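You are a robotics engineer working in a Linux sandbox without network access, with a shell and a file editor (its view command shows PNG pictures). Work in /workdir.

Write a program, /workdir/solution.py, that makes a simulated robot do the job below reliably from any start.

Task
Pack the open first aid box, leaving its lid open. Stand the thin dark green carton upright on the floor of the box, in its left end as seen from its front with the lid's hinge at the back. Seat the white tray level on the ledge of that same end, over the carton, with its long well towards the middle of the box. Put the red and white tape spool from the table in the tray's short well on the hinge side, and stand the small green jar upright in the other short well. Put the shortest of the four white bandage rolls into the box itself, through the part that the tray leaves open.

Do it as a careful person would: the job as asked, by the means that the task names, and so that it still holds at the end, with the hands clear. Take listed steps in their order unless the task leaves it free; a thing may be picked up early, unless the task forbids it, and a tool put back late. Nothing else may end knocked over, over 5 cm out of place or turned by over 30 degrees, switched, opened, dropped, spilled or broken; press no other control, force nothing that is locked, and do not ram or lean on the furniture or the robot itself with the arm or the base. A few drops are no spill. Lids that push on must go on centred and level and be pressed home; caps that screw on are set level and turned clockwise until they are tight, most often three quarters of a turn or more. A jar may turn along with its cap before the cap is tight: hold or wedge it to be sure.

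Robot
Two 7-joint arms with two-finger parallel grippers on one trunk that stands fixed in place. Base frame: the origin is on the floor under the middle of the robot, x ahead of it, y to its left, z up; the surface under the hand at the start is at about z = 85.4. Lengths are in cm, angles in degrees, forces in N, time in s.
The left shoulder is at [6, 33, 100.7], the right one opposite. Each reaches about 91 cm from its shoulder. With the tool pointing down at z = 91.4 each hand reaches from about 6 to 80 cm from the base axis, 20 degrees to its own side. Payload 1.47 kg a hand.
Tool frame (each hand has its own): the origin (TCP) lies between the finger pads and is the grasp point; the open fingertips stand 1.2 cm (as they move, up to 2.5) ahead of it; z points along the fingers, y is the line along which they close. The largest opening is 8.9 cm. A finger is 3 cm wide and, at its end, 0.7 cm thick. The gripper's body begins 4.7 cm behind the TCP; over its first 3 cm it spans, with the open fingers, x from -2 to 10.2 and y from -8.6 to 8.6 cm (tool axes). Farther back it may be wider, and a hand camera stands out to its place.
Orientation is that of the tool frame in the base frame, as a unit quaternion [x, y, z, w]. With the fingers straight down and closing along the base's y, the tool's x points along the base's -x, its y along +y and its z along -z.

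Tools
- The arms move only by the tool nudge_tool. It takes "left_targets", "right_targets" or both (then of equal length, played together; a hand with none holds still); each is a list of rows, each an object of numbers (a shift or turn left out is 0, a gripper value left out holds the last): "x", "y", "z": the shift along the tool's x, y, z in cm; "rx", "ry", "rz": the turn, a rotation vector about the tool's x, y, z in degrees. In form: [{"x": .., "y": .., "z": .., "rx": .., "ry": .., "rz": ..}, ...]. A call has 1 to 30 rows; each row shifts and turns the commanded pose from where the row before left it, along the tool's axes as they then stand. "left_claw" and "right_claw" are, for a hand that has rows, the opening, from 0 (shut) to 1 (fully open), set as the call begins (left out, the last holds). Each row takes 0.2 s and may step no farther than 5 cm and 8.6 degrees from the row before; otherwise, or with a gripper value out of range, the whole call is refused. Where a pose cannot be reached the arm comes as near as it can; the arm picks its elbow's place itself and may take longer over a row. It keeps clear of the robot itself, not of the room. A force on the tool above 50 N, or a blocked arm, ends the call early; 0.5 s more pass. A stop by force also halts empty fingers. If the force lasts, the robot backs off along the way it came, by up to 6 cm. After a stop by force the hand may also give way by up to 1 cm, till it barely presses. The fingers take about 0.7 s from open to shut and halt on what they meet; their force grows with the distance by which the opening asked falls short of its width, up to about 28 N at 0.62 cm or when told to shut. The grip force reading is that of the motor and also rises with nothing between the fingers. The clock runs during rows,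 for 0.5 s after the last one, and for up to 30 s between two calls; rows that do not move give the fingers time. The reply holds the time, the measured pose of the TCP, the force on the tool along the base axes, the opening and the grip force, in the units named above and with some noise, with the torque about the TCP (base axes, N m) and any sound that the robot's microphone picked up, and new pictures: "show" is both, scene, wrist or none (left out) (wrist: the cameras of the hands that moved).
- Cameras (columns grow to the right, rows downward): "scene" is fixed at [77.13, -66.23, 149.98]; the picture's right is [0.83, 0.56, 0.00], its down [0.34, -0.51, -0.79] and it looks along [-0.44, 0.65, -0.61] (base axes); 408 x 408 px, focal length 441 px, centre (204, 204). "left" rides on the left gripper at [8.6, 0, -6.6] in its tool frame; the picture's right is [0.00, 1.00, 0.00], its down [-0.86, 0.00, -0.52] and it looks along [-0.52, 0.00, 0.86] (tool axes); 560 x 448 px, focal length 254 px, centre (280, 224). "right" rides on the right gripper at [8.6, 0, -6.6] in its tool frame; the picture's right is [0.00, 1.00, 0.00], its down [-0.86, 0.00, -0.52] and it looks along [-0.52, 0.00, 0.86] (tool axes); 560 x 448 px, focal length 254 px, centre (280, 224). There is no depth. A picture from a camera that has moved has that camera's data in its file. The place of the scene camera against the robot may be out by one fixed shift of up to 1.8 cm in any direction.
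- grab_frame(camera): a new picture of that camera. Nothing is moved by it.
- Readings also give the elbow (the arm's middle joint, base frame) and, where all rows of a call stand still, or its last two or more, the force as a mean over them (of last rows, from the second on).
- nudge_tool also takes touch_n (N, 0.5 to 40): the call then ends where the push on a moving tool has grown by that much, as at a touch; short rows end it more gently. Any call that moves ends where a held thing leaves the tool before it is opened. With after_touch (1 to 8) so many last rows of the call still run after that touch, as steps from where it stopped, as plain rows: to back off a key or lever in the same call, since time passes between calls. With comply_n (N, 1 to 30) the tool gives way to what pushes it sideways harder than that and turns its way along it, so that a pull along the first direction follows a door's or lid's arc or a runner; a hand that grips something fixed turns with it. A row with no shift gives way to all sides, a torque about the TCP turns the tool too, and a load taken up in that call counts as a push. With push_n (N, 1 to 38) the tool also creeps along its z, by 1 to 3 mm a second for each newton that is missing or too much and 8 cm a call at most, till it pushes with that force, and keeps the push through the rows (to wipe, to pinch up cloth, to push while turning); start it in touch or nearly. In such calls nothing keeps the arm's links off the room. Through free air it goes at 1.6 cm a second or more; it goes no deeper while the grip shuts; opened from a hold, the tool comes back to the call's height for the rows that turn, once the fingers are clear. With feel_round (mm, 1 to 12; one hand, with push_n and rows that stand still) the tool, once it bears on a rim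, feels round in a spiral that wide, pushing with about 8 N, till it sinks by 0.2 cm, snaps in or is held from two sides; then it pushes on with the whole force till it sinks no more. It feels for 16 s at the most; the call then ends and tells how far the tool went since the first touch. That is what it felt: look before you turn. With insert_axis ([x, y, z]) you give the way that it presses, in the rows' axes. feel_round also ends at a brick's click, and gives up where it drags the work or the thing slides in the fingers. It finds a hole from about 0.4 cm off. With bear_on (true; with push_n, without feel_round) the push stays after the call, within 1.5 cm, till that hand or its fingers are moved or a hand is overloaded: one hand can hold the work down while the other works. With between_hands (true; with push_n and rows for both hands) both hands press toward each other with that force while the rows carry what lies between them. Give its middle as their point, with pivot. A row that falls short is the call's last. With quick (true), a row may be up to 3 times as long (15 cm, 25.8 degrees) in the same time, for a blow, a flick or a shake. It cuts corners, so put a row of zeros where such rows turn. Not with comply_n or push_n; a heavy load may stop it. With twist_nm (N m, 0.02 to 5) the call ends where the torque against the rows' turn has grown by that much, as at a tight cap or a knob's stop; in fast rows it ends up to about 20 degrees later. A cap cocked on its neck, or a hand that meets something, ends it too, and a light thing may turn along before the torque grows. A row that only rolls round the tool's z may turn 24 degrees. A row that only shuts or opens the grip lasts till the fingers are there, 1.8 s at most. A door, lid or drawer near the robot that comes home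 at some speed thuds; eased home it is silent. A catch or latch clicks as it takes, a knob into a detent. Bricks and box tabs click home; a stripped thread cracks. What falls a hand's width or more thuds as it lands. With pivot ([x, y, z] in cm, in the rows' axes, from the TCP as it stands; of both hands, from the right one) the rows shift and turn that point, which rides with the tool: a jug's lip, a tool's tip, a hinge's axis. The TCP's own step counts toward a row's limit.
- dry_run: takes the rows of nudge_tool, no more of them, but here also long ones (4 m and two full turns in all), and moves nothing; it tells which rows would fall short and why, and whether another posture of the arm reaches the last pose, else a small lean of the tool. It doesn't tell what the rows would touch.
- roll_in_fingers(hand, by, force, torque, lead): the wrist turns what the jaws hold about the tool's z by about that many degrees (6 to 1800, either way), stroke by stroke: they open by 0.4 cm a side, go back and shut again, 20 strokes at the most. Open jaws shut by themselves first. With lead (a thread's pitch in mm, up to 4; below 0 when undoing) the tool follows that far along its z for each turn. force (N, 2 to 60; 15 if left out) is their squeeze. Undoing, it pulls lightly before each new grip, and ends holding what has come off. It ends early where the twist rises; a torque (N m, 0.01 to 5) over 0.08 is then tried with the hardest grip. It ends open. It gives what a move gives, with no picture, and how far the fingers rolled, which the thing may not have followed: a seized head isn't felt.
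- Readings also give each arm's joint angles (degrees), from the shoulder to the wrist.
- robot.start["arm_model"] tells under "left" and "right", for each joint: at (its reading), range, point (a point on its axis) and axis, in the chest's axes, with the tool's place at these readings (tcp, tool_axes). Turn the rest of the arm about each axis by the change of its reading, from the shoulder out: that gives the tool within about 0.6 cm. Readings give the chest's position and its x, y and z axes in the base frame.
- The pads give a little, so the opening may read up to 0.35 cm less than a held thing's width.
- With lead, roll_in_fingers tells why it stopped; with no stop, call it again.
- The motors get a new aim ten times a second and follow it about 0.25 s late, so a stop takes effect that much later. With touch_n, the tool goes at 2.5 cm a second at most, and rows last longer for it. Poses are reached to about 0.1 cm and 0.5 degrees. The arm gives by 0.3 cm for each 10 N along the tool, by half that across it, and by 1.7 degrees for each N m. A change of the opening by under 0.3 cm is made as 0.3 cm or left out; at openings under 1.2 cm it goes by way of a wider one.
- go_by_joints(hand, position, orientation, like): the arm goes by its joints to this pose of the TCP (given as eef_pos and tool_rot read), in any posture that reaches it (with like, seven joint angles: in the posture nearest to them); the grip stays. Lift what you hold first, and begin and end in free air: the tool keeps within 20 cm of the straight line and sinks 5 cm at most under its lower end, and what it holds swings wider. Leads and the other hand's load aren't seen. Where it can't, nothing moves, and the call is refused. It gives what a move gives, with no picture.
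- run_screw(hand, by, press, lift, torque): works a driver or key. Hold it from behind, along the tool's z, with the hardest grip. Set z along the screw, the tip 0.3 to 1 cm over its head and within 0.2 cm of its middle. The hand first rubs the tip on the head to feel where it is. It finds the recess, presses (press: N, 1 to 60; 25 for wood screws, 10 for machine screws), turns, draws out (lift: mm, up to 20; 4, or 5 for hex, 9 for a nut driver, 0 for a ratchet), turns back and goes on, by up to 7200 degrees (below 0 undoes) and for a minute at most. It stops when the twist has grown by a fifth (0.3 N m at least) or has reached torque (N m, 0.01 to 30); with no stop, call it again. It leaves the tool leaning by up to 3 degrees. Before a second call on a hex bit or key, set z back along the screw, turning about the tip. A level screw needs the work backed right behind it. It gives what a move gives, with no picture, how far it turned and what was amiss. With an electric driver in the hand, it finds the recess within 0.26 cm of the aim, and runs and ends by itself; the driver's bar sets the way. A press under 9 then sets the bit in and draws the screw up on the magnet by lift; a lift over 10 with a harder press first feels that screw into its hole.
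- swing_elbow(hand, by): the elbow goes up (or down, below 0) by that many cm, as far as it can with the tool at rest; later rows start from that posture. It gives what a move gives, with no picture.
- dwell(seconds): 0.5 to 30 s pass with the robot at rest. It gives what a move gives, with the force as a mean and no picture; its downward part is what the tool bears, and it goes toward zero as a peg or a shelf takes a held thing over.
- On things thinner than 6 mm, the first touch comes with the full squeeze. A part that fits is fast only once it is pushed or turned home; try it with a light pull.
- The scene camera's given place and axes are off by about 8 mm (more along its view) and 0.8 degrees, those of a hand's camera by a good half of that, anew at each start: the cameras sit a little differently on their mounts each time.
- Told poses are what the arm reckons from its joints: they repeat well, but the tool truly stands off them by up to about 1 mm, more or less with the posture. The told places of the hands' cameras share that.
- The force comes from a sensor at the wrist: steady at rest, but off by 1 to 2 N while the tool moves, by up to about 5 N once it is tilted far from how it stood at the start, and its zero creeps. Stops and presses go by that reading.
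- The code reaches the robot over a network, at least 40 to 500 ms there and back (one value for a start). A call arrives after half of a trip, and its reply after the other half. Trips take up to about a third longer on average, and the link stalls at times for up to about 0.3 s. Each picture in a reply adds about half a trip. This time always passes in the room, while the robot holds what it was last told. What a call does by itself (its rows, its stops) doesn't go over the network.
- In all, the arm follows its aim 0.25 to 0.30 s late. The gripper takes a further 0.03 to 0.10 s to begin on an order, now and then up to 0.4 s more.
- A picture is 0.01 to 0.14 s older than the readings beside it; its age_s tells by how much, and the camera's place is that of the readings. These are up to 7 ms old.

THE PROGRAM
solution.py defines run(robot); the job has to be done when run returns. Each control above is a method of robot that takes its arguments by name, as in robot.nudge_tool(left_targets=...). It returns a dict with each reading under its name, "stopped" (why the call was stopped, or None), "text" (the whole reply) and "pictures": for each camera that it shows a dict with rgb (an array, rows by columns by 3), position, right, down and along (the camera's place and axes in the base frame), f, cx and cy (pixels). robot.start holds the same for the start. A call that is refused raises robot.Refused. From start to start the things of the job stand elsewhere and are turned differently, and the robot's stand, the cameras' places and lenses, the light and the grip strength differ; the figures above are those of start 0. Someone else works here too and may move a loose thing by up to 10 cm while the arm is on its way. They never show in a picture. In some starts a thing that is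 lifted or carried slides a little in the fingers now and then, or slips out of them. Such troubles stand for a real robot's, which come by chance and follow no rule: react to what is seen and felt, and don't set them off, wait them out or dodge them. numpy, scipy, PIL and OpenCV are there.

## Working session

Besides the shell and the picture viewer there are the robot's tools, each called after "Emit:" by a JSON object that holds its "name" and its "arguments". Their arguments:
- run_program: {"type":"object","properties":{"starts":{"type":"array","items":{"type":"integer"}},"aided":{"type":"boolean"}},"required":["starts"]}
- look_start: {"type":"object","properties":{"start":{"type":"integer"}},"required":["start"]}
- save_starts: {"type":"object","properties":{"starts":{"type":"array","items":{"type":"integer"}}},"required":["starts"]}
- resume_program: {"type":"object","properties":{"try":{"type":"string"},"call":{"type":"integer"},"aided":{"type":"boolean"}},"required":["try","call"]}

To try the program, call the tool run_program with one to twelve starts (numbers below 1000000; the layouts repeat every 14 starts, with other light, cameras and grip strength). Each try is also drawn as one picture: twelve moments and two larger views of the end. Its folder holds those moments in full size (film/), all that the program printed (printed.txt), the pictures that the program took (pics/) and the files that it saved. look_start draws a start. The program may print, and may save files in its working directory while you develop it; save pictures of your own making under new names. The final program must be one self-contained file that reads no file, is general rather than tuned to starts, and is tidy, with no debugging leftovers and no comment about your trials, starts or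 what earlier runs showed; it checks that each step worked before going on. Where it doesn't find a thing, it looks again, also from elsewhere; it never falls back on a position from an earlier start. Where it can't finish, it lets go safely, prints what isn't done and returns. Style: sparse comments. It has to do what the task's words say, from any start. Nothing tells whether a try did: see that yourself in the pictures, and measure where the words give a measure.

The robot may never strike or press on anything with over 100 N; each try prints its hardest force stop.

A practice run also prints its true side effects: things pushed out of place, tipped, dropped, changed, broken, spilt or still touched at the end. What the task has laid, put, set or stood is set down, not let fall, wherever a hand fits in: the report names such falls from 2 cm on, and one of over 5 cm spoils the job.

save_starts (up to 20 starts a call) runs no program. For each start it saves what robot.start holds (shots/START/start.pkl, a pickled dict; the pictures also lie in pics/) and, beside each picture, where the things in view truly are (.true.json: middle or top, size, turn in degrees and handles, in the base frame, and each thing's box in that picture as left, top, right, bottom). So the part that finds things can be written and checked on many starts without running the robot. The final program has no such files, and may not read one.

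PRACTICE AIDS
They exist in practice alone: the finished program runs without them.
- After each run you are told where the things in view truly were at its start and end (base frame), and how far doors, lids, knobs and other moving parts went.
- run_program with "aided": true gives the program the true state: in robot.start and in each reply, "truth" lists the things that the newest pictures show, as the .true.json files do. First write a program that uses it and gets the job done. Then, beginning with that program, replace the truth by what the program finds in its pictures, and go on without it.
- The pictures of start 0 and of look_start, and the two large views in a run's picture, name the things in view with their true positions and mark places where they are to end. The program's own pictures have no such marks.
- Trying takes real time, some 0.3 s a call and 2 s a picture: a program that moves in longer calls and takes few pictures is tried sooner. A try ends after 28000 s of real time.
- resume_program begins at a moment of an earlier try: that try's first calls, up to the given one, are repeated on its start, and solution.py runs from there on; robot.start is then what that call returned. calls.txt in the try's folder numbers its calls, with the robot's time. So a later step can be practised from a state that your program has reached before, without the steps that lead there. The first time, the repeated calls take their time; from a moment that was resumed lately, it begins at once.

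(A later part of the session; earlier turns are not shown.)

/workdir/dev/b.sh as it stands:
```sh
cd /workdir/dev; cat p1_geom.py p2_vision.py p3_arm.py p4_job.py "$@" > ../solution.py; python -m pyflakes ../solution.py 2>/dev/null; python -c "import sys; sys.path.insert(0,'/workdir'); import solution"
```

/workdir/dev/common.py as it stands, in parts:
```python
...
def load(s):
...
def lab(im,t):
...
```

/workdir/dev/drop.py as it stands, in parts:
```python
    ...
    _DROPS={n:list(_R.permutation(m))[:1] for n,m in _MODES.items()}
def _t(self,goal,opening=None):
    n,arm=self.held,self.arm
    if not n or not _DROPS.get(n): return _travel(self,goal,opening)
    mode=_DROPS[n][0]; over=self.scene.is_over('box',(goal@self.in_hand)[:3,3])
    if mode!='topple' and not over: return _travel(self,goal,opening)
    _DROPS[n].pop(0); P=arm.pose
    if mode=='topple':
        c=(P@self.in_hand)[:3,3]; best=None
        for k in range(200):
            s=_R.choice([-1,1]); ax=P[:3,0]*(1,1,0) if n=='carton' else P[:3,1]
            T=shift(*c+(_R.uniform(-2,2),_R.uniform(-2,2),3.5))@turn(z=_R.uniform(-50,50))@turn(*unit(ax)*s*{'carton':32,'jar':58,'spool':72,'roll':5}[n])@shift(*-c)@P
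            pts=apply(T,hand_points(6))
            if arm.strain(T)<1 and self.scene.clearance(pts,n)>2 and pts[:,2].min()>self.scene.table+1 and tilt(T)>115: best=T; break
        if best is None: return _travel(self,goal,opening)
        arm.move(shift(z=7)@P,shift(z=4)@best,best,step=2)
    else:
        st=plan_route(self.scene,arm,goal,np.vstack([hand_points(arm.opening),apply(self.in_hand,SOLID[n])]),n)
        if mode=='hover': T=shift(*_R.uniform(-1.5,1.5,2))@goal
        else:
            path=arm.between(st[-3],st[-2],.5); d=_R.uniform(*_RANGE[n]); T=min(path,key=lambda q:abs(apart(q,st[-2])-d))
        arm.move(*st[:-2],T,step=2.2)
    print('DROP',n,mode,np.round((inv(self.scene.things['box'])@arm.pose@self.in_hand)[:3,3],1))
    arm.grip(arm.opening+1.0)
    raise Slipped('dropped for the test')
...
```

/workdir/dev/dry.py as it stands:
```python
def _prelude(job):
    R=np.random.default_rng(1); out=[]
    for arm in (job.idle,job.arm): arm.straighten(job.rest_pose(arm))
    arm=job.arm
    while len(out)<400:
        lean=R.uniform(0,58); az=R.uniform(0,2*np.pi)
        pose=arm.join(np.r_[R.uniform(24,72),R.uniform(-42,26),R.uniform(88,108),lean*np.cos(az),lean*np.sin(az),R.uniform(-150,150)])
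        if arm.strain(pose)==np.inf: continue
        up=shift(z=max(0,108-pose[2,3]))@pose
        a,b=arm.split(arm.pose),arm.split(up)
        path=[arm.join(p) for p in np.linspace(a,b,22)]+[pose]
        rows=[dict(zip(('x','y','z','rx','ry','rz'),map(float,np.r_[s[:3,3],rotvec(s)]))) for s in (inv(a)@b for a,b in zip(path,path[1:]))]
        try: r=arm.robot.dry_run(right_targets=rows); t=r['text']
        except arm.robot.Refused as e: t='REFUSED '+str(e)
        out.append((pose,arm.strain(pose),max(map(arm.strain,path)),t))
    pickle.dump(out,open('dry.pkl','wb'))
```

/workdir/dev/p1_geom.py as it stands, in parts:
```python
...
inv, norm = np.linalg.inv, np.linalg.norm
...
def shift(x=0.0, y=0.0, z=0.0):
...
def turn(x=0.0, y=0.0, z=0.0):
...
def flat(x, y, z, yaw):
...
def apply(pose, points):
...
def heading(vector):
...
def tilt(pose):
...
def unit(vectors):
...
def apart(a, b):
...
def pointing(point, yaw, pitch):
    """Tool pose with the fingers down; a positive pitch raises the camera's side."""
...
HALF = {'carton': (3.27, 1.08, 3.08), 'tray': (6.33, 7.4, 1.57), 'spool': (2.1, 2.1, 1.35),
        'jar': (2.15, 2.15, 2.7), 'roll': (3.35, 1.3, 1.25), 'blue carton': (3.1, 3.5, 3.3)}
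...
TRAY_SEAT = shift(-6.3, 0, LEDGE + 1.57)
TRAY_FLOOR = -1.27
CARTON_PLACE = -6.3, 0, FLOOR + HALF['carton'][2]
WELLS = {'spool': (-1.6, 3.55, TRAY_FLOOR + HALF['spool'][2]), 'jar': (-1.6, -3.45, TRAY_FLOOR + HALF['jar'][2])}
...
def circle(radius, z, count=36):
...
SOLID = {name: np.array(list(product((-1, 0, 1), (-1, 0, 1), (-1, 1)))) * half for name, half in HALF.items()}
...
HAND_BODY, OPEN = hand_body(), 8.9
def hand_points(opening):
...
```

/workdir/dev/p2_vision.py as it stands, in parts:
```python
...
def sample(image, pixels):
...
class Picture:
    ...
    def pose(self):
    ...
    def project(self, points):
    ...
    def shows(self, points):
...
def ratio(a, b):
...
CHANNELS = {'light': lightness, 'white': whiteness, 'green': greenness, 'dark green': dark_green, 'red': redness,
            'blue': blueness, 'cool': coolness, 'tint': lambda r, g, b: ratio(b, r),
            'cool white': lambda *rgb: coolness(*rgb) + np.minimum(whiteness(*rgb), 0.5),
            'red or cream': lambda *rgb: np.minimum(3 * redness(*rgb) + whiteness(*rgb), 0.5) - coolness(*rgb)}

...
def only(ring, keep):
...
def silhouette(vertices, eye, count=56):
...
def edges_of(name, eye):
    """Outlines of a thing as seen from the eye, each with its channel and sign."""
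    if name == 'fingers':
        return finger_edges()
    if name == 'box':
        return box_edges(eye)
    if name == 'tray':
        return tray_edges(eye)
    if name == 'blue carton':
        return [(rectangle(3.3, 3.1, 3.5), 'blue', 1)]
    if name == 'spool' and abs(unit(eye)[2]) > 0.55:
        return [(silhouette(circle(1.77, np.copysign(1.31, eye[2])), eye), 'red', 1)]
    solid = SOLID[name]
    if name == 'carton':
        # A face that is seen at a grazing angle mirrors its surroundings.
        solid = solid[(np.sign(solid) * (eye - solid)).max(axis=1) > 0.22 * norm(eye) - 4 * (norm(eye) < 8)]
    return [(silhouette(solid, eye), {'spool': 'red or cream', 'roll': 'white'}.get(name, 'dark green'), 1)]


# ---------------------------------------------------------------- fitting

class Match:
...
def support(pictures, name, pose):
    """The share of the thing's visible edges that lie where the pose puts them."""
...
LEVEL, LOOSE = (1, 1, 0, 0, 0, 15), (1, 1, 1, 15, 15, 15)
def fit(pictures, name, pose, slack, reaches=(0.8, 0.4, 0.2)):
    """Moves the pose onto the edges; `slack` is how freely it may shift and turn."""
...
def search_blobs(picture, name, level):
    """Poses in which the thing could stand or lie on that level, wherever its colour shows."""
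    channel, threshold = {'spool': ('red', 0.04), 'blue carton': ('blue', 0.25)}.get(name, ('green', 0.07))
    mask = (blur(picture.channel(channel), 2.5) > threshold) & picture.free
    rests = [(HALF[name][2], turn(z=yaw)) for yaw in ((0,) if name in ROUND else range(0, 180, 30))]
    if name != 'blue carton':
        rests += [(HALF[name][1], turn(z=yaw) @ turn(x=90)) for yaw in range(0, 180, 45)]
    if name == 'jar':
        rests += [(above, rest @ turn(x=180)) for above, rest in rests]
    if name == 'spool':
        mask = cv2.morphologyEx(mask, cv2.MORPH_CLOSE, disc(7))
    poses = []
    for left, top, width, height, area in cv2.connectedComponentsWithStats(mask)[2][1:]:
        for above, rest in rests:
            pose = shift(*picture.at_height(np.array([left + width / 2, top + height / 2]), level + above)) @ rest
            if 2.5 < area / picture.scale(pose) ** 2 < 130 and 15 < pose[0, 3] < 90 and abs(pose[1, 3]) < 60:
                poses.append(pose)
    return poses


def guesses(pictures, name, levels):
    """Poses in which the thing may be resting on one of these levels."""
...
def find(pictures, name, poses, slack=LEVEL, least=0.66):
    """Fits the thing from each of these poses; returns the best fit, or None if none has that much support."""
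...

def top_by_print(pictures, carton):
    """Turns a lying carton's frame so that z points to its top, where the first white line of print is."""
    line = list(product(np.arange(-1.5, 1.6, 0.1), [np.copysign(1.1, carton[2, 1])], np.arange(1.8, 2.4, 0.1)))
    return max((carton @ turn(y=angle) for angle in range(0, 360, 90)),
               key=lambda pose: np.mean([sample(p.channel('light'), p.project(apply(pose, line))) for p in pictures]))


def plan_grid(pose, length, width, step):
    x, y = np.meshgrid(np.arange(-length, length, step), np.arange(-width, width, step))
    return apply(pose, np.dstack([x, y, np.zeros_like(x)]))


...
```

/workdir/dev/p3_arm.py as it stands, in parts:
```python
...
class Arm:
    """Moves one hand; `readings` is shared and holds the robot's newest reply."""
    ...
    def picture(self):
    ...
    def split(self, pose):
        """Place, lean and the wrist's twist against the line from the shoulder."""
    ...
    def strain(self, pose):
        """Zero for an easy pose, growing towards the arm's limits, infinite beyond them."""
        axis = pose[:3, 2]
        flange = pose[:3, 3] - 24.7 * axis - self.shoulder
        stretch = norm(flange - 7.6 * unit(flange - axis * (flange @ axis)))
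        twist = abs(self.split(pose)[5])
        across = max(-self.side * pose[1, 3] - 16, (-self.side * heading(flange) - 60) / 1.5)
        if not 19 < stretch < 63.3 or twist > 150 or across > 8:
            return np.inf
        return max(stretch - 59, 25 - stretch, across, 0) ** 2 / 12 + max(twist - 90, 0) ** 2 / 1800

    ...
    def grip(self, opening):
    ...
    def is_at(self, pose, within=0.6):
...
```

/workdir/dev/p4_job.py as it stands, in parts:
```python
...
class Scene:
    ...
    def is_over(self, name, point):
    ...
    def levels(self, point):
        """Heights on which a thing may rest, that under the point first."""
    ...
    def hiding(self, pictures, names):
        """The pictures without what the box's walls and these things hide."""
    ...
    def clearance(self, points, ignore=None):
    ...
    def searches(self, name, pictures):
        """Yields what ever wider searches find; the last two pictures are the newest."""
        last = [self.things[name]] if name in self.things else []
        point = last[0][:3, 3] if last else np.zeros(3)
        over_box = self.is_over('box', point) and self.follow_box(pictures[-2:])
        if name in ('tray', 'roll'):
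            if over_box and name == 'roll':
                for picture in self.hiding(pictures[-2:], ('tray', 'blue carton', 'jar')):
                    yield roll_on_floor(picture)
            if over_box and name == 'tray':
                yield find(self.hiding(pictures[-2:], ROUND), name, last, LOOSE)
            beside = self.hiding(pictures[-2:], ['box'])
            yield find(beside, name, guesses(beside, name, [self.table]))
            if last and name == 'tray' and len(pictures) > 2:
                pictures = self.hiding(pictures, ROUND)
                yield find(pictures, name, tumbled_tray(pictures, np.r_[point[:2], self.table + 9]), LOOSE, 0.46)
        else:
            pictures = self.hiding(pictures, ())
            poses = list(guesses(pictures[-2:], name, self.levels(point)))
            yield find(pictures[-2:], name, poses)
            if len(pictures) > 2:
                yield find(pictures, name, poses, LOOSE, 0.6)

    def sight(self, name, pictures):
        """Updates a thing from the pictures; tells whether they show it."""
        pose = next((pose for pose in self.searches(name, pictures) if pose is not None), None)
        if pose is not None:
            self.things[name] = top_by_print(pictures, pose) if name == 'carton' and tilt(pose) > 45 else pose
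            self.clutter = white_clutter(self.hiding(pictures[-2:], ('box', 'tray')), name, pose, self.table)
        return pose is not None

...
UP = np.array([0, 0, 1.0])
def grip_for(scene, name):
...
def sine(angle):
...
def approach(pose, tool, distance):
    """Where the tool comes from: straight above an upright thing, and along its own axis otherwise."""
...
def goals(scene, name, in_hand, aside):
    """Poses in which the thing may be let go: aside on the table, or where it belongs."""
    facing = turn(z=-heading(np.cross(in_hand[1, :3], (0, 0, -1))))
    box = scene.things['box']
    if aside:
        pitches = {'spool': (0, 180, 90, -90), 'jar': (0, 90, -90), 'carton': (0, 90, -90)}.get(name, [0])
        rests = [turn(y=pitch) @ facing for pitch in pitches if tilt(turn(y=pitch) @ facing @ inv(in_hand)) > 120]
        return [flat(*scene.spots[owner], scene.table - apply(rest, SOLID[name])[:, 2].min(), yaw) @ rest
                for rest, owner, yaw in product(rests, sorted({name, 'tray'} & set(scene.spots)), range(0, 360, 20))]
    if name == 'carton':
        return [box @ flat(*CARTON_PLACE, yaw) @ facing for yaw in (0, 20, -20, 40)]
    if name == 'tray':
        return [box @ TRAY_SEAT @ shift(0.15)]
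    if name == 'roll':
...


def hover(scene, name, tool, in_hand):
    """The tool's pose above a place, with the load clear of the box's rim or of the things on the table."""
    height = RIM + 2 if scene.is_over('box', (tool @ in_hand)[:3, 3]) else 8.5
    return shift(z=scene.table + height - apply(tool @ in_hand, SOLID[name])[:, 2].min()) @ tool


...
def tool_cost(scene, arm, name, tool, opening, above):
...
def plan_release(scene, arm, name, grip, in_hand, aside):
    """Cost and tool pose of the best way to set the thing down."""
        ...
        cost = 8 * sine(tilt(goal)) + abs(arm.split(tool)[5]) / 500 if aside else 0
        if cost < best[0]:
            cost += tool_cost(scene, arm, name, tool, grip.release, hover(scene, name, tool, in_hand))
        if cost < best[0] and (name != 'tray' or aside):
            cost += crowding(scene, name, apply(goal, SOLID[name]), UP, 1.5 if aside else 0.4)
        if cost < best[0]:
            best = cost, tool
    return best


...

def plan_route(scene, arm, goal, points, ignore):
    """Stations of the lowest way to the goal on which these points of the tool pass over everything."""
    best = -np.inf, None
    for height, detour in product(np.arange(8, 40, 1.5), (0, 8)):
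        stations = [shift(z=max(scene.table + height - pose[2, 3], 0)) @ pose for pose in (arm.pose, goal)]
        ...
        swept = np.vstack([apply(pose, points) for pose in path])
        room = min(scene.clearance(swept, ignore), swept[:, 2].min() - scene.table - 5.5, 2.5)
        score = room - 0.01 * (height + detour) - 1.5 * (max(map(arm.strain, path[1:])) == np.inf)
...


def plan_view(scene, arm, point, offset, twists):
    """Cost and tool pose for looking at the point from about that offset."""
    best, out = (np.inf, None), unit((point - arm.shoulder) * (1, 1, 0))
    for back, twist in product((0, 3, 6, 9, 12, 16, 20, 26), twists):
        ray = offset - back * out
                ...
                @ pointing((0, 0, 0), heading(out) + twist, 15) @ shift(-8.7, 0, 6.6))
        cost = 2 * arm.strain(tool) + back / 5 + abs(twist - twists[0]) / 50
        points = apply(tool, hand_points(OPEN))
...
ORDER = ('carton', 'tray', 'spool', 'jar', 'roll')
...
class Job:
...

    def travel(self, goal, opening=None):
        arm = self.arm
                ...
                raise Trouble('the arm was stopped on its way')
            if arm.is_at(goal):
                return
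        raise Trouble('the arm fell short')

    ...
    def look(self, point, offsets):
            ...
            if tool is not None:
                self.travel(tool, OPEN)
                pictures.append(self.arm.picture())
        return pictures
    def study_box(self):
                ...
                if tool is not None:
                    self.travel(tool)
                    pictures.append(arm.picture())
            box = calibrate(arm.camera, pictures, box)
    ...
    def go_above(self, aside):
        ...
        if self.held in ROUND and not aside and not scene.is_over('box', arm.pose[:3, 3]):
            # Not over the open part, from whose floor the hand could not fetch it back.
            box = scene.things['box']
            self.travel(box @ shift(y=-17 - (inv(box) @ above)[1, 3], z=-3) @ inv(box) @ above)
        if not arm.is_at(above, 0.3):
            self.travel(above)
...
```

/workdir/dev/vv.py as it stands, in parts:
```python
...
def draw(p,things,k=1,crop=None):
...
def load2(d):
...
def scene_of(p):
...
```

View /workdir/dev/v/a.png

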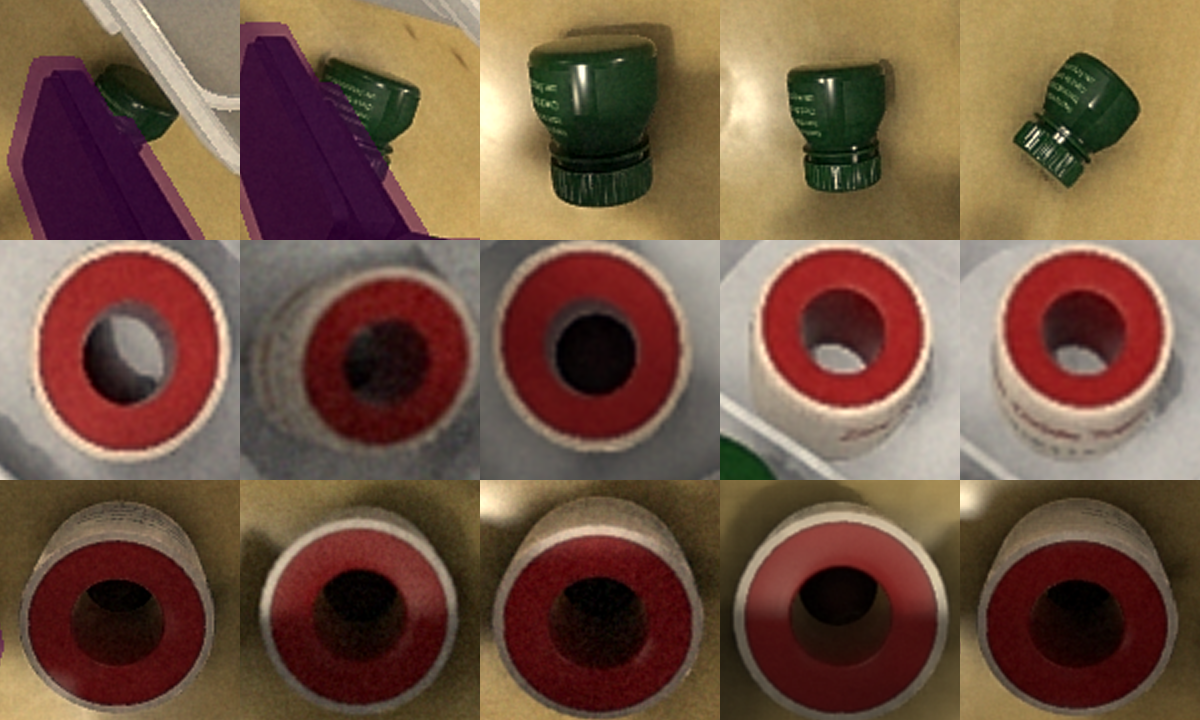

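```bash
cd /workdir/dev; cat > t22.py <<'E'
from vv import *
ps=load2('014_start49')
ims=[]
for ks in ((63,64),(65,66),(67,68),(59,60)):
    s=scene_of(ps[ks[0]]); P=s.hiding([ps[k] for k in ks],())
    G=list(guesses(P,'jar',[s.table]))
    R=[(support(P,'jar',T),T) for T in (fit(P,'jar',g,LEVEL,(1.4,.7,.3,.2)) for g in G)]
    R.sort(key=lambda r:-r[0]); print(ks,[(round(a,2),round(heading(T[:3,2])),round(tilt(T))) for a,T in R[:9]])
    if R:
        L=fit(P,'jar',R[0][1],LOOSE); print('   loose',support(P,'jar',L),L[:3,3]-(0,0,s.table),tilt(L))
        ims+=[draw(p,[('jar',L)],3,(R[0][1],280)) for p in P]
while len(ims)<8: ims.append(ims[0]*0)
cv2.imwrite('v/a.png',np.vstack([np.hstack(ims[i:i+4]) for i in(0,4)])[...,::-1])
E
python t22.py
```

```text
(63, 64) [(np.float64(0.63), -121, 90), (np.float64(0.63), -121, 90), (np.float64(0.62), -121, 90), (np.float64(0.62), -121, 90), (np.float64(0.47), 68, 90), (np.float64(0.47), 69, 90), (np.float64(0.47), 68, 90), (np.float64(0.47), 69, 90), (np.float64(0.34), 35, 90)]
   loose 0.6964285714285714 [30.59  2.18  2.02] 100.67792159783978
(65, 66) [(np.float64(0.81), 54, 90), (np.float64(0.75), -143, 90), (np.float64(0.72), -93, 90), (np.float64(0.69), -178, 90), (np.float64(0.67), 80, 90), (np.float64(0.63), 0, 0), (np.float64(0.55), -18, 90), (np.float64(0.47), -1, 90), (np.float64(0.38), -91, 180)]
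   loose 0.8076923076923077 [30.58  2.31  2.18] 92.12352099232842
(67, 68) [(np.float64(0.64), -121, 90), (np.float64(0.64), -121, 90), (np.float64(0.64), -121, 90), (np.float64(0.64), -121, 90), (np.float64(0.48), 68, 90), (np.float64(0.48), 68, 90), (np.float64(0.48), 68, 90), (np.float64(0.47), 68, 90), (np.float64(0.38), -143, 90)]
   loose 0.7321428571428571 [30.58  2.18  1.99] 100.26056856477754
(59, 60) [(np.float64(0.65), -157, 90), (np.float64(0.65), -157, 90), (np.float64(0.64), -157, 90), (np.float64(0.64), -157, 90), (np.float64(0.56), 26, 90), (np.float64(0.56), 26, 90), (np.float64(0.47), -172, 90), (np.float64(0.45), -172, 90), (np.float64(0.44), 14, 90)]
   loose 0.7410714285714286 [ 43.93 -19.89   2.1 ] 96.1819122212346
```

View /workdir/dev/v/a.png

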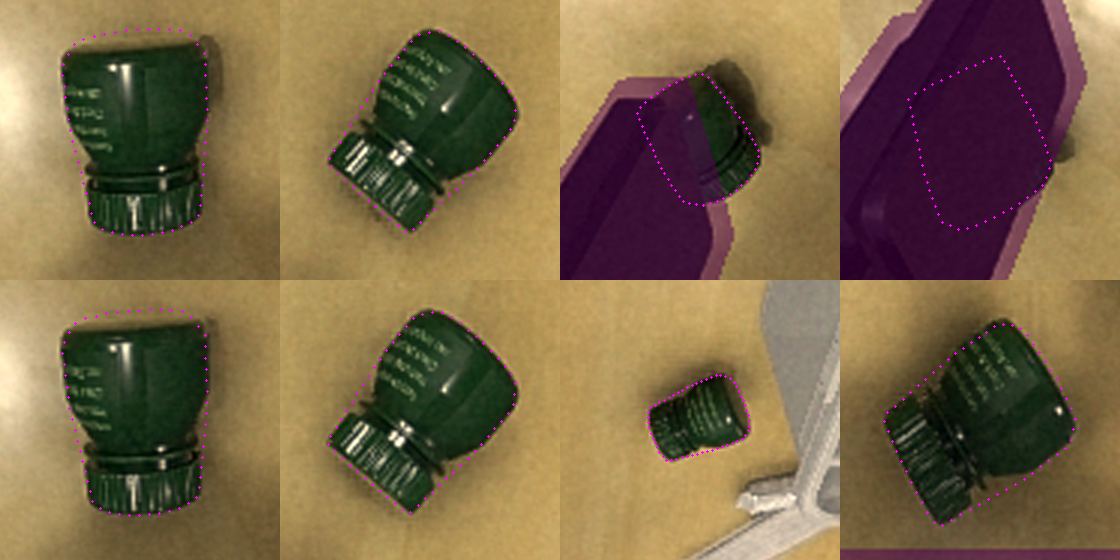

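```bash
cd /workdir/dev; sed -i 's/R.uniform(24,72),R.uniform(-42,26),R.uniform(88,108)/R.uniform(4,30),R.uniform(-42,15),R.uniform(92,122)/; s/<400/<500/' dry.py; echo "    raise SystemExit" >> dry.py; sed -i 's/    raise SystemExit/    job.run=lambda:0/' dry.py; sh b.sh dbg.py dry.py
```

```text
(no output)
```

Emit:
{"name": "run_program", "arguments": {"starts": [45], "aided": true}}

```text
start 45: the program ran to its end; ended at 103 s after 502 calls; force stops 0; side effects: none; picture: runs/015_start45/film.png
truly, at the start (base frame, cm): dark green carton middle [37.5, 9.2, 88.3], turned -62.0 degrees; left end of the first aid box top [57.5, -0.6, 85.5], turned -95.0 degrees; white tray middle [31.1, -7.6, 86.8], turned 36.0 degrees; first aid box ledge top [57.5, -0.5, 94.4], turned -95.0 degrees; tape spool middle [46.2, -31.8, 86.6], turned -75.0 degrees; tray's back well top [27.7, -5.7, 85.5], turned 36.0 degrees; green balm jar middle [35.3, -22.8, 87.7], turned -95.0 degrees; tray's front well top [31.8, -11.4, 85.5], turned 36.0 degrees; short bandage roll middle [60.1, -32.3, 86.5]; first aid box middle [57.2, -6.8, 91.5], turned -95.0 degrees; balm jar lid middle [35.3, -22.8, 89.9], turned -95.0 degrees; red latch middle [73.0, -8.2, 113.4], turned to -20.0 degrees (shut 0.0, open 80.0); white tape cover middle [46.2, -31.8, 86.6], turned -75.0 degrees; first aid box lid middle [72.4, -8.2, 104.5], turned to 115.0 degrees (shut 0.0, open 115.0); light blue carton middle [59.1, -9.2, 88.8], turned -94.0 degrees; red carrying handle middle [72.5, -8.2, 101.7], turned to 0.0 degrees (shut 0.0, open 90.0)
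truly, at the end (base frame, cm): dark green carton middle [37.5, 9.2, 88.3], turned -62.0 degrees; left end of the first aid box top [57.5, -0.6, 85.5], turned -95.0 degrees; white tray middle [31.1, -7.6, 86.8], turned 36.0 degrees; first aid box ledge top [57.5, -0.5, 94.4], turned -95.0 degrees; tape spool middle [46.2, -31.8, 86.6], turned -75.0 degrees; tray's back well top [27.7, -5.7, 85.5], turned 36.0 degrees; green balm jar middle [35.3, -22.8, 87.7], turned -95.0 degrees; tray's front well top [31.8, -11.4, 85.5], turned 36.0 degrees; short bandage roll middle [60.1, -32.3, 86.5]; first aid box middle [57.2, -6.8, 91.5], turned -95.0 degrees; balm jar lid middle [35.3, -22.8, 89.9], turned -95.0 degrees; white tape cover middle [46.2, -31.8, 86.6], turned -75.0 degrees; gauze packet middle [52.7, -44.2, 85.7]; bandage roll middle [55.3, -35.2, 86.4]; bandage roll middle [65.5, -48.1, 86.5]
truly, parts that move: red latch turns from 0 (shut) to 80 (open) degrees: -20 at the start, -20 to -20 on the way, -20 at the end; first aid box lid turns from 0 (shut) to 115 (open) degrees: 115 at the start, 115 to 115 on the way, 115 at the end; red carrying handle turns from 0 (shut) to 90 (open) degrees: 0 at the start, 0 to 0 on the way, 0 at the end
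time 5.9
```

```bash
cd /workdir/dev; cat > t20.py <<'E'
from vv import *
import re,collections
D=pickle.load(open('/workdir/runs/015_start45/dry.pkl','rb'))
why=lambda t:(re.search(r'\(row \d+: ([^;]*)',t) or [0,'ok'])[1]
print(collections.Counter(why(t) for *_,t in D))
im=np.full((700,1100,3),255,'u1')
for p,s,m,t in D:
    w=why(t); col=(0,170,0) if w=='ok' else (0,0,255) if 'other arm' in w else (255,0,0) if 'meet' in w else (0,0,0)
    pts=apply(p,hand_points(OPEN)); q=pts[pts[:,0].argmin()]
    cv2.circle(im,(int(300+q[1]*6),int(600-q[0]*16)),3,col,-1); cv2.circle(im,(int(600+(q[2]-85)*8),int(600-q[0]*16)),3,col,-1)
for x in(0,10,20): cv2.line(im,(0,600-x*16),(1100,600-x*16),(128,128,128))
cv2.line(im,(300,0),(300,700),(128,128,128))
cv2.imwrite('v/a.png',im)
E
python t20.py
```

```text
Counter({'ok': 457, "the arm would meet the robot's body": 42, 'the arm would meet the other arm': 1})
```

View /workdir/dev/v/a.png

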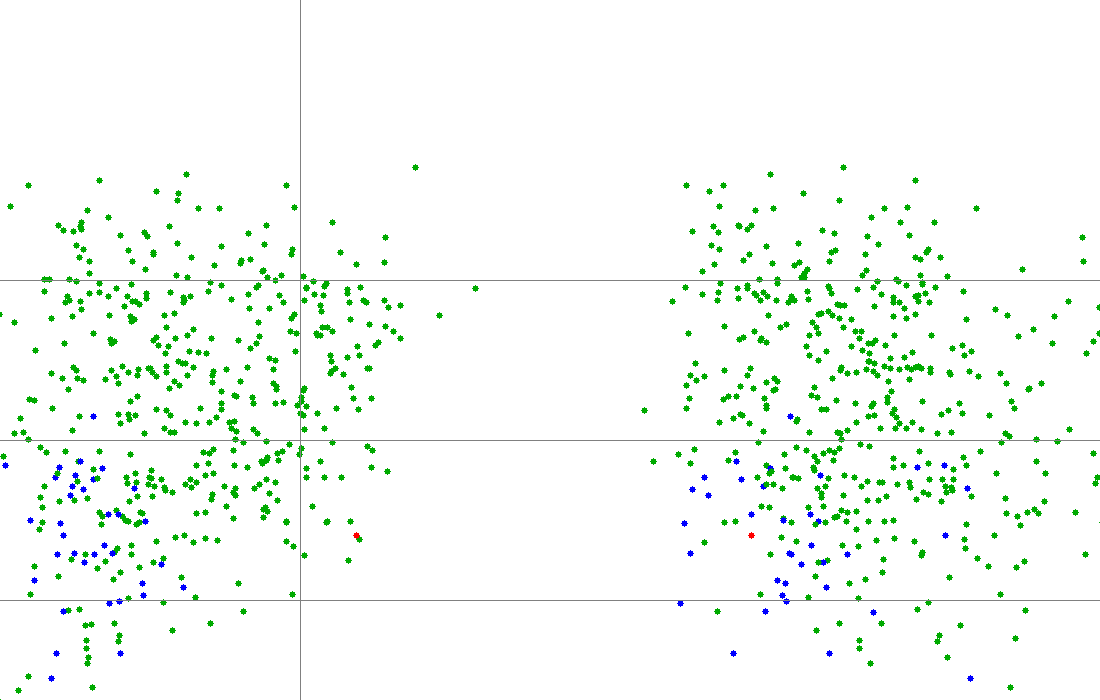

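```bash
cd /workdir/dev; python - <<'E'
from vv import *
for d,a,b in(('014_start51',116,126),('014_start49',62,67)):
    ps=load2(d)
    for i in range(a,b): print(i,ps[i].tag,ps[i].hand,ps[i].time,ps[i].tool[:3,3],round(heading(ps[i].tool[:3,0])),round(tilt(ps[i].tool)),ps[i].things['jar'][:3,3])
E
awk '$2>374 && $2<384' ../runs/014_start49/calls.txt
```

```text
116 locate look right None [ 28.59 -18.03 102.97] 33 169 [ 33.65 -15.7   87.08]
117 locate_box look right None [ 50.58  -3.83 116.77] 33 165 [ 33.65 -15.7   87.08]
118 locate_box look right None [ 41.7   -3.84 113.36] 38 146 [ 33.65 -15.7   87.08]
119 locate look right None [ 28.65 -18.   103.09] 33 169 [ 33.65 -15.7   87.08]
120 locate_box look right None [ 50.42  -3.68 116.86] 33 165 [ 33.65 -15.7   87.08]
121 locate_box look right None [ 41.82  -3.82 113.39] 38 147 [ 33.65 -15.7   87.08]
122 locate look right None [ 28.6  -17.89 102.96] 32 169 [ 33.65 -15.7   87.08]
123 locate_box look right None [ 50.6   -3.88 116.71] 33 165 [ 33.65 -15.7   87.08]
124 locate_box look right None [ 41.8   -3.89 113.4 ] 38 147 [ 33.65 -15.7   87.08]
125 locate look right None [ 28.64 -17.95 103.  ] 33 169 [ 33.65 -15.7   87.08]
62 pick follow right None [ 43.55 -19.96  89.53] 27 162 [ 43.96 -19.81  87.85]
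63 locate look right None [ 27.43  -1.8  103.94] 55 170 [30.55  2.42 87.93]
64 locate look right None [ 26.48  -6.12 103.4 ] 106 154 [30.55  2.42 87.93]
65 run look right None [ 51.22  -1.1  112.43] 35 169 [30.55  2.42 87.93]
66 run look right None [ 45.67  -4.19 110.13] 37 146 [30.55  2.42 87.93]
193 375.5 s nudge_tool
194 375.6 s grab_frame
195 381.8 s nudge_tool
196 382.6 s nudge_tool
197 383.5 s nudge_tool
```

```bash
cd /workdir/dev; cat > t20.py <<'E'
from vv import *
import re,collections
D=pickle.load(open('/workdir/runs/015_start45/dry.pkl','rb'))
why=lambda t:(re.search(r'\(row \d+: ([^;]*)',t) or [0,'ok'])[1]
sh=np.array([6,-33,100.7])
def feat(p):
    ax=p[:3,2]; fl=p[:3,3]-24.7*ax-sh
    return norm(fl[:2]), norm(fl - 7.6 * unit(fl - ax * (fl @ ax))), norm(p[:2,3]-sh[:2]), norm(apply(p,(9.3,0,-7.9))[:2]-sh[:2])
F=np.array([feat(p) for p,*_ in D]); bad=np.array([why(t)!='ok' for *_,t in D])
for k,n in enumerate(('flange r','stretch','tcp r','cam r')):
    e=np.arange(0,36,3); print(n,[f'{a}:{bad[(F[:,k]>=a)&(F[:,k]<a+3)].sum()}/{((F[:,k]>=a)&(F[:,k]<a+3)).sum()}' for a in e])
class Rb: pass
st=pickle.load(open('/workdir/shots/0/start.pkl','rb')); rb=Rb(); rb.start=st
arms=[Arm(rb,n,dict(st)) for n in('right','left')]
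ps=load2('014_start51'); s=scene_of(ps[116])
for pt in ((33.65,-15.7,87.08),(34.6,-16.2,87.08),(33.7,-20.4,88.6)):
  for a in arms:
    c,T=plan_view(s,a,np.array(pt),np.array((-8,-3,24)),(0,45,-45)); print(a.name,c,T is not None and (a.split(T),np.round(feat(T),1)))
E
python t20.py
```

```text
flange r ['0:0/6', '3:3/10', '6:7/22', '9:9/38', '12:6/27', '15:11/43', '18:1/33', '21:3/47', '24:2/42', '27:0/41', '30:0/41', '33:0/38']
stretch ['0:0/0', '3:0/0', '6:0/0', '9:0/0', '12:0/0', '15:0/0', '18:10/20', '21:11/33', '24:11/35', '27:7/44', '30:3/51', '33:0/70']
tcp r ['0:2/8', '3:7/17', '6:19/38', '9:12/38', '12:2/36', '15:0/51', '18:0/56', '21:0/52', '24:0/36', '27:0/20', '30:0/20', '33:0/29']
cam r ['0:1/2', '3:1/5', '6:10/25', '9:11/33', '12:7/41', '15:9/42', '18:3/34', '21:0/36', '24:0/46', '27:0/47', '30:0/38', '33:0/28']
right 5.31447398206709 (array([  6.6 , -31.18, 100.66,  34.99, -60.73, -38.92]), array([21.8, 24.2,  1.9,  3.3]))
left 3.9302419354335973 (array([ 29.93, -11.31, 104.27,  -7.7 , -14.09, -45.86]), array([30.7, 35.4, 32.3, 23.7]))
right 5.19421398739959 (array([ 27.83, -24.58, 101.66,  21.72, -21.68,  56.52]), array([12.9, 19.9, 23.4, 24.5]))
left 3.2862353638899857 (array([ 30.81, -11.79, 104.25,  -7.75, -14.24, -45.91]), array([30.9, 35.4, 32.6, 24.2]))
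right 3.5560931184444615 (array([ 26.29, -28.56, 103.  ,  21.25, -23.21,  59.13]), array([11.6, 21. , 20.8, 21.6]))
left 5.772702285123766 (array([ 30.21, -16.09, 105.86,  -7.52, -13.56, -45.85]), array([27.3, 34.4, 29.5, 21.3]))
```

```bash
cd /workdir/dev; python - <<'E'
def sub(f,*pairs):
    s=open(f).read()
    for a,b in pairs:
        assert s.count(a)==1,(s.count(a),a)
        s=s.replace(a,b)
    open(f,'w').write(s)
open('ed.py','w').write('''def sub(f,*pairs):
    s=open(f).read()
    for a,b in pairs:
        assert s.count(a)==1,(s.count(a),a)
        s=s.replace(a,b)
    open(f,'w').write(s)
''')
sub('p3_arm.py',("if not 19 < stretch < 63.3 or twist > 150 or across > 8:","if not 19 < stretch < 63.3 or twist > 150 or across > 8 or norm(pose[:2, 3] - self.shoulder[:2]) < 18:"))
sub('p2_vision.py',
("""    solid = SOLID[name]
    if name == 'carton':
        # A face that is seen at a grazing angle mirrors its surroundings.
        solid = solid[(np.sign(solid) * (eye - solid)).max(axis=1) > 0.22 * norm(eye) - 4 * (norm(eye) < 8)]
    return [(silhouette(solid, eye), {'spool': 'red or cream', 'roll': 'white'}.get(name, 'dark green'), 1)]
""","""    solid = SOLID[name]
    if name == 'carton' and norm(eye) > 8:
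        # A face that is seen at a grazing angle mirrors its surroundings.
        solid = solid[(np.sign(solid) * (eye - solid)).max(axis=1) > 0.22 * norm(eye)]
    outline = silhouette(solid, eye)
    if name == 'jar':
        outline = only(outline, abs(outline[0][:, 2] - JAR_NECK) > 0.7)
    return [(outline, {'spool': 'red or cream', 'roll': 'white'}.get(name, 'dark green'), 1)]
"""),
("""    if name != 'blue carton':
        rests += [(HALF[name][1], turn(z=yaw) @ turn(x=90)) for yaw in range(0, 180, 45)]
    if name == 'jar':
        rests += [(above, rest @ turn(x=180)) for above, rest in rests]
""","""    if name == 'jar':
        rests += [(HALF[name][2], turn(x=180))] + [(2.05, turn(z=yaw) @ turn(x=96)) for yaw in range(0, 360, 45)]
    elif name != 'blue carton':
        rests += [(HALF[name][1], turn(z=yaw) @ turn(x=90)) for yaw in range(0, 180, 45)]
"""))
sub('p1_geom.py',("TRAY_FLOOR = -1.27\n","TRAY_FLOOR, JAR_NECK = -1.27, 0.8\n"))
sub('p4_job.py',
("product((0, 3, 6, 9, 12, 16, 20, 26), twists)","product((0, 3, -4, 6, -8, 9, 12, -14, 16, 20, 26), twists)"),
("+ back / 5 +","+ abs(back) / 5 +"),
("""    def travel(self, goal, opening=None):""","""    def travel(self, goal, opening=None, within=0.6):"""),
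("""            if arm.is_at(goal):
                return
""","""            if arm.is_at(goal, within):
                return
"""),
("""                self.travel(tool, OPEN)
                pictures.append(self.arm.picture())""","""                self.travel(tool, OPEN, np.inf)
                pictures.append(self.arm.picture())"""),
("""                    self.travel(tool)
""","""                    self.travel(tool, OPEN, np.inf)
"""),
("""            poses = list(guesses(pictures[-2:], name, self.levels(point)))
            yield find(pictures[-2:], name, poses)
""","""            poses = [pose for pose in guesses(pictures[::-1], name, self.levels(point))
                     if pose[2, 3] < self.table + 3.2 or self.is_over('box', pose[:3, 3])]
            yield find(pictures[-2:], name, poses)
"""),
("""    for height, detour in product(np.arange(8, 40, 1.5), (0, 8)):""","""    lowest = scene.table + (2 if load else 5.5)
    for height, detour in product(np.arange(8, 40, 1.5), (0, 8)):"""),
("def plan_route(scene, arm, goal, points, ignore):","def plan_route(scene, arm, goal, points, load):"),
("min(scene.clearance(swept, ignore), swept[:, 2].min() - scene.table - 5.5, 2.5)","min(scene.clearance(swept, load), swept[:, 2].min() - lowest, 2.5)"),
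("""            # Not over the open part, from whose floor the hand could not fetch it back.
            box = scene.things['box']
            self.travel(box @ shift(y=-17 - (inv(box) @ above)[1, 3], z=-3) @ inv(box) @ above)
""","""            # What can roll is carried low along the box's front, not across its open part.
            box = scene.things['box']
            self.travel(box @ shift(y=-16 - (inv(box) @ above)[1, 3], z=-10.5) @ inv(box) @ above)
"""),
("""(tool @ in_hand)[:3, 3]) else 8.5""","""(tool @ in_hand)[:3, 3]) else 5"""),
("""        if cost < best[0]:
            best = cost, tool
    return best


def plan_grasp""","""        if cost < best[0] and aside and sine(tilt(goal)) > 0.5:
            # Laid down such that the next grasp can come at a slant from its top end.
            then = pointing(goal[:3, 3] + 3 * UP, heading(-goal[:3, 2]), 45)
            cost += min(tool_cost(scene, arm, name, then, grip.approach, approach(goal, then, 8)), 9)
        if cost < best[0]:
            best = cost, tool
    return best


def plan_grasp"""))
E
sed -i 's/def _t(self,goal,opening=None):/def _t(self,goal,opening=None,within=.6):/; s/_travel(self,goal,opening)/_travel(self,goal,opening,within)/g' drop.py
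cat > t23.py <<'E'
from vv import *
class Rb: pass
st=pickle.load(open('/workdir/shots/0/start.pkl','rb')); rb=Rb(); rb.start=st
arms=[Arm(rb,n,dict(st)) for n in('right','left')]
R=np.random.default_rng(int(sys.argv[1]))
for d in sys.argv[2:]:
    ps=load2(d); T0=ps[9].things
    for name in('carton','spool','jar'):
        res=''
        for k in range(9):
            s=scene_of(ps[9]); s.spots={n:T0[n][:2,3] for n in ORDER if n in T0 and ORDER.index(n)<=ORDER.index(name)}
            B=s.things['box']
            if name!='carton':
                s.things['tray']=B@TRAY_SEAT; s.things['carton']=B@shift(*CARTON_PLACE)
            if name=='jar': s.things['spool']=s.things['tray']@shift(*WELLS['spool'])
            while 1:
                P=flat(*T0[name][:2,3]+R.uniform(-5,5,2),s.table+HALF[name][1],k*45+R.uniform(0,45))@turn(x=90)
                if k==8 and name!='spool': P=shift(z=HALF[name][2]-HALF[name][1])@P@turn(x=90)
                if s.clearance(apply(P,SOLID[name]),name)>0 and not s.is_over('tray',P[:3,3]): break
            A=arms[::-1] if name=='carton' else arms; res+=' |'
            for it in range(4):
                s.things[name]=P; pl=plan_grasp(s,A,name,True,[])
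                if pl is None: res+=' NONE'; break
                c,tool=plan_release(s,pl[0],name,grip_for(s,name),inv(pl[1])@P,True); P=tool@inv(pl[1])@P
                A=[pl[0]]+[a for a in arms if a is not pl[0]]
                res+=f' {pl[0].name[0]}{tilt(P):.0f}'
                if tilt(P)<5 or name=='spool' and tilt(P)>175: break
        print(d,name,res,flush=True)
E
(python t23.py 1 014_start52 014_start49 > /tmp/a.txt 2>&1 & python t23.py 2 011_start34 011_start36 >/tmp/b.txt 2>&1; wait); cat /tmp/a.txt /tmp/b.txt
```

```text
014_start52 carton  | l0 | l90 l0 | l0 | l0 | l0 | l90 l0 | l0 | l0 | l90 l0
014_start52 spool  | r180 | r0 | r180 | r180 | r180 | r180 | r180 | r0 | r180
014_start52 jar  | r0 | r0 | r0 | r0 | r0 | r0 | r90 r0 | r0 | r90 r0
014_start49 carton  | l0 | l90 l0 | l0 | l0 | l90 l0 | l90 l0 | l0 | l0 | l90 l0
014_start49 spool  | r0 | r0 | r0 | r180 | r180 | r180 | r180 | r0 | r0
014_start49 jar  | r0 | r0 | r0 | r0 | r0 | r0 | r90 r0 | r90 r0 | r90 r0
011_start34 carton  | l0 | l0 | l0 | l0 | l0 | l90 l0 | l0 | l0 | l90 l0
011_start34 spool  | r0 | r180 | r180 | r180 | r180 | r0 | r180 | r0 | r0
011_start34 jar  | r0 | r0 | r0 | r0 | r0 | r0 | r90 r0 | r90 r0 | r90 r0
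011_start36 carton  | l0 | l90 l0 | l90 l0 | l0 | l0 | l90 l0 | l90 l0 | l0 | l90 l0
011_start36 spool  | r0 | r0 | r180 | r180 | r180 | r0 | r0 | r0 | r0
011_start36 jar  | r0 | r0 | r0 | r0 | r0 | r0 | r90 r0 | r0 | r90 r0
```

```bash
cd /workdir/dev; cat > t25.py <<'E'
from vv import *
a,z=np.meshgrid(np.radians(np.arange(0,360,1.)),np.linspace(1.35,-1.35,74))
N=np.dstack([np.cos(a),np.sin(a),0*z]); G=N*2.1+np.dstack([0*z,0*z,z])
rows=[]
for d in('014_start48','014_start49','014_start52','011_start39','012_start42','012_start43','012_start44','012_start46','012_start47','014_start45'):
    ps=load2(d)
    ks=[k for k,p in enumerate(ps) if 'follow' in p.tag and 'spool' in p.things and tilt(p.things['spool'])>45 and apart(p.tool,p.things['spool'])<12 and 'look' in ps[k-1].tag]
    for k in ks[:2]:
        T=ps[k].things['spool']; acc=0;W=1e-4
        for p in ps[k-2:k+1]:
            w=np.clip((unit((inv(T)@p.pose)[:3,3]-G)*N).sum(2)-.25,0,1)**3*p.shows(apply(T,G))
            u=p.project(apply(T,G)).astype('f4'); acc=acc+w[...,None]*cv2.remap(p.raw*p.camera.gain.astype('f4'),u,None,1); W=W+w
        rows.append(lab(cv2.resize(np.clip(acc/W[...,None]*200,0,255).astype('u1'),None,fx=1.5,fy=1.5),d[-2:]))
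if len(rows)%2: rows.append(rows[0]*0)
cv2.imwrite('v/a.png',np.hstack([np.vstack(rows[::2]),np.vstack(rows[1::2])])[...,::-1])
E
python t25.py
```

```text
(no output)
```

View /workdir/dev/v/a.png

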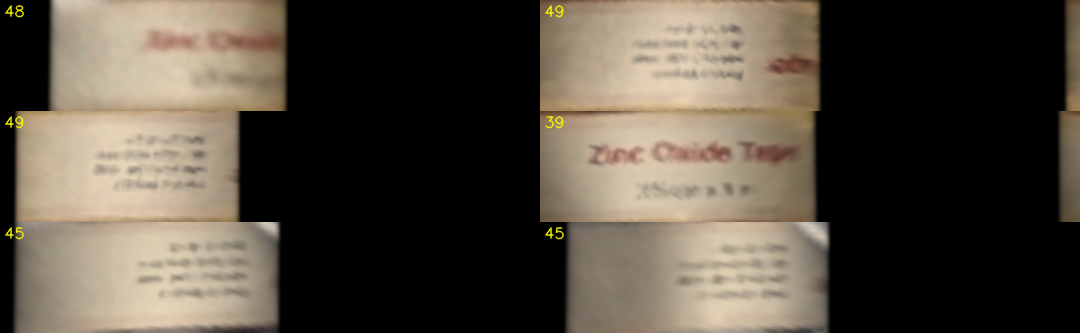

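```bash
cd /workdir/dev; python - <<'E'
from ed import sub
s=open('p2_vision.py').read()
a=s.index('def top_by_print'); b=s.index('def plan_grid')
s=s[:a]+'''def top_by_print(pictures, name, pose):
    """Turns the frame of a lying carton or spool so that z points to its top, where the title is printed."""
    if name == 'carton':
        channel, step = 'light', 90
        title = list(product(np.arange(-1.5, 1.6, 0.1), [np.copysign(1.1, pose[2, 1])], np.arange(1.8, 2.4, 0.1)))
    else:
        channel, step = 'pink', 180
        title = np.vstack([circle(2.1, z, 120) for z in (0.2, 0.35, 0.5)])

    def ink(turned):
        points = apply(turned, title)
        points = points[points[:, 2] > pose[2, 3] + 0.3]
        return np.mean([sample(picture.channel(channel), picture.project(points)) for picture in pictures])
    return max((pose @ turn(y=angle) for angle in range(0, 360, step)), key=ink)


'''+s[b:]
open('p2_vision.py','w').write(s)
sub('p2_vision.py',("""            'blue': blueness, 'cool': coolness, 'tint': lambda r, g, b: ratio(b, r),
""","""            'blue': blueness, 'cool': coolness,
            'tint': lambda r, g, b: ratio(b, r), 'pink': lambda r, g, b: ratio(r, g),
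"""))
sub('p4_job.py',("""            self.things[name] = top_by_print(pictures, pose) if name == 'carton' and tilt(pose) > 45 else pose
""","""            if name in ('carton', 'spool') and tilt(pose) > 45:
                pose = top_by_print(pictures, name, pose)
            self.things[name] = pose
"""),
("""        pitches = {'spool': (0, 180, 90, -90), 'jar': (0, 90, -90), 'carton': (0, 90, -90)}.get(name, [0])
""","""        pitches = [0] if name in ('tray', 'roll') else (0, 90, -90)
"""))
E
cat > t25.py <<'E'
from vv import *
for d in('014_start48','014_start49','011_start39','014_start45','012_start45'):
    ps=load2(d)
    ks=[k for k,p in enumerate(ps) if 'follow' in p.tag and 'spool' in p.things and tilt(p.things['spool'])>45 and apart(p.tool,p.things['spool'])<12 and 'look' in ps[k-1].tag]
    for k in ks[:2]:
        T=ps[k].things['spool']; print(d,round(top_by_print(ps[k-2:k],'spool',T)[:3,2]@T[:3,2]))
ps=load2('014_start49')
for ks in ((63,64),(67,68),(57,58),(57,58,59,60)):
    s=scene_of(ps[ks[0]]); print(ks,s.sight('jar',[ps[k] for k in ks]),s.things['jar'][:3,3],s.things['jar'][:3,2])
E
python t25.py; cat t17.py; python t17.py '011_start3[0-6]' 2>&1 | tail -12
```

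```text
014_start48 1
014_start49 -1
014_start49 -1
011_start39 1
014_start45 -1
014_start45 -1
(63, 64) True [30.58  2.17 87.89] [-0.5  -0.86 -0.1 ]
(67, 68) True [30.58  2.18 87.89] [-0.5  -0.86 -0.1 ]
(57, 58) False [44.67  4.21 88.54] [-0.01 -0.    1.  ]
(57, 58, 59, 60) True [ 43.93 -19.86  87.89] [-0.9  -0.43 -0.1 ]
import vv
from vv import *
from multiprocessing import Pool
import re
def one(d):
    ps=load2(d); o=[]
    for l in open(d+'/dbg.txt'):
        m=re.match(r"\[\d+s p(\d+) .*?\] (sight|follow) \('(\w+)', (?:(\d), )?(?:'(\[.*\]) yaw (\S+) tilt (\S+)'|False)",l)
        if not m: continue
        k,n=int(m[1]),m[3]; s=scene_of(ps[k-1]); t0=time.time()
        if m[2]=='follow':
            sc,T=best_fit(ps[k-1:k],n,[s.things[n]],(.3,.3,0,0,0,0 if n in ROUND else 3)); o.append((n+' follow',sc,norm(T[:3,3]-eval(m[5])),0,d[-7:],k)); continue
        if m[5] is None and o and o[-1][0].endswith('miss'): continue
        ok=s.sight(n,ps[k-2:k]); T=s.things[n]
        q=s.hiding(ps[k-2:k],ROUND if n=='tray' else ())
        o.append((n+(' miss' if m[5] is None else ' packed' if s.is_packed(n) else ''),support(q,n,T) if ok else -1,norm(T[:3,3]-eval(m[5])) if m[5] else 0,time.time()-t0,d[-7:],k))
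    return o
R=sum(Pool(2).map(one,sorted(glob.glob(sys.argv[1]))),[])
for k in sorted({r[0] for r in R}):
    v=[r for r in R if r[0]==k]; a=np.array([r[1:4] for r in v]); print(f'{k:14}',len(v),'support',np.sort(a[:,0])[:3],np.median(a[:,0]).round(2),'diff',np.sort(a[:,1])[-2:],'t',a[:,2].mean().round(1),v[a[:,0].argmin()][4:],v[a[:,1].argmax()][4:])
```

```bash
cd /workdir/dev; python t17.py '/workdir/runs/011_*' 2>&1 | tail -20; cat > mode.py <<'E'
_RANGE=dict(carton=(0,16),tray=(1,15),spool=(0,16),jar=(0,12),roll=(0,12))
_MODES=dict(carton=['topple'],spool=['topple'],jar=['topple']); _NEED=['tray']
E
sh b.sh dbg.py drop.py mode.py
```

```text
carton         14 support [0.82 0.82 0.88] 0.94 diff [0.03 0.03] t 0.4 ('start39', 10) ('start31', 10)
carton follow  28 support [0.84 0.84 0.86] 0.98 diff [0.03 0.04] t 0.0 ('start29', 11) ('start33', 11)
carton miss    4 support [0.81 0.91 0.94] 0.92 diff [0. 0.] t 0.6 ('start40', 17) ('start35', 10)
carton packed  12 support [0.72 0.8  0.94] 0.99 diff [0.04 0.04] t 1.3 ('start29', 15) ('start29', 15)
jar            11 support [0.96 0.98 0.99] 1.0 diff [0.01 0.01] t 0.3 ('start35', 41) ('start34', 31)
jar follow     22 support [0.92 0.94 0.94] 0.98 diff [0.01 0.03] t 0.0 ('start40', 54) ('start38', 33)
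jar packed     22 support [0.8  0.85 0.86] 0.96 diff [0.07 0.12] t 1.3 ('start40', 67) ('start38', 45)
roll           11 support [0.94 0.96 0.96] 0.96 diff [0.01 0.01] t 0.2 ('start29', 38) ('start32', 38)
roll follow    22 support [0.91 0.93 0.94] 0.97 diff [0.01 0.01] t 0.0 ('start37', 40) ('start34', 40)
roll packed    11 support [0. 0. 0.] 0.0 diff [0.16 0.41] t 0.2 ('start29', 43) ('start41', 49)
spool          15 support [0.86 0.88 0.89] 1.0 diff [0.05 0.18] t 0.2 ('start39', 42) ('start39', 42)
spool follow   26 support [0.82 0.91 0.98] 1.0 diff [0.01 0.04] t 0.0 ('start38', 26) ('start39', 55)
spool miss     3 support [0.94 0.96 0.96] 0.96 diff [0. 0.] t 0.2 ('start39', 46) ('start39', 30)
spool packed   22 support [1. 1. 1.] 1.0 diff [0.07 0.13] t 0.7 ('start29', 29) ('start38', 45)
tray           12 support [0.77 0.79 0.81] 0.85 diff [0.01 0.01] t 0.8 ('start33', 18) ('start37', 17)
tray follow    24 support [0.58 0.73 0.76] 0.83 diff [0.12 0.16] t 0.0 ('start38', 19) ('start38', 19)
tray miss      1 support [-1.] -1.0 diff [0.] t 0.9 ('start33', 24) ('start33', 24)
tray packed    22 support [0.7  0.76 0.76] 0.81 diff [0.12 0.12] t 0.3 ('start29', 22) ('start29', 22)
```

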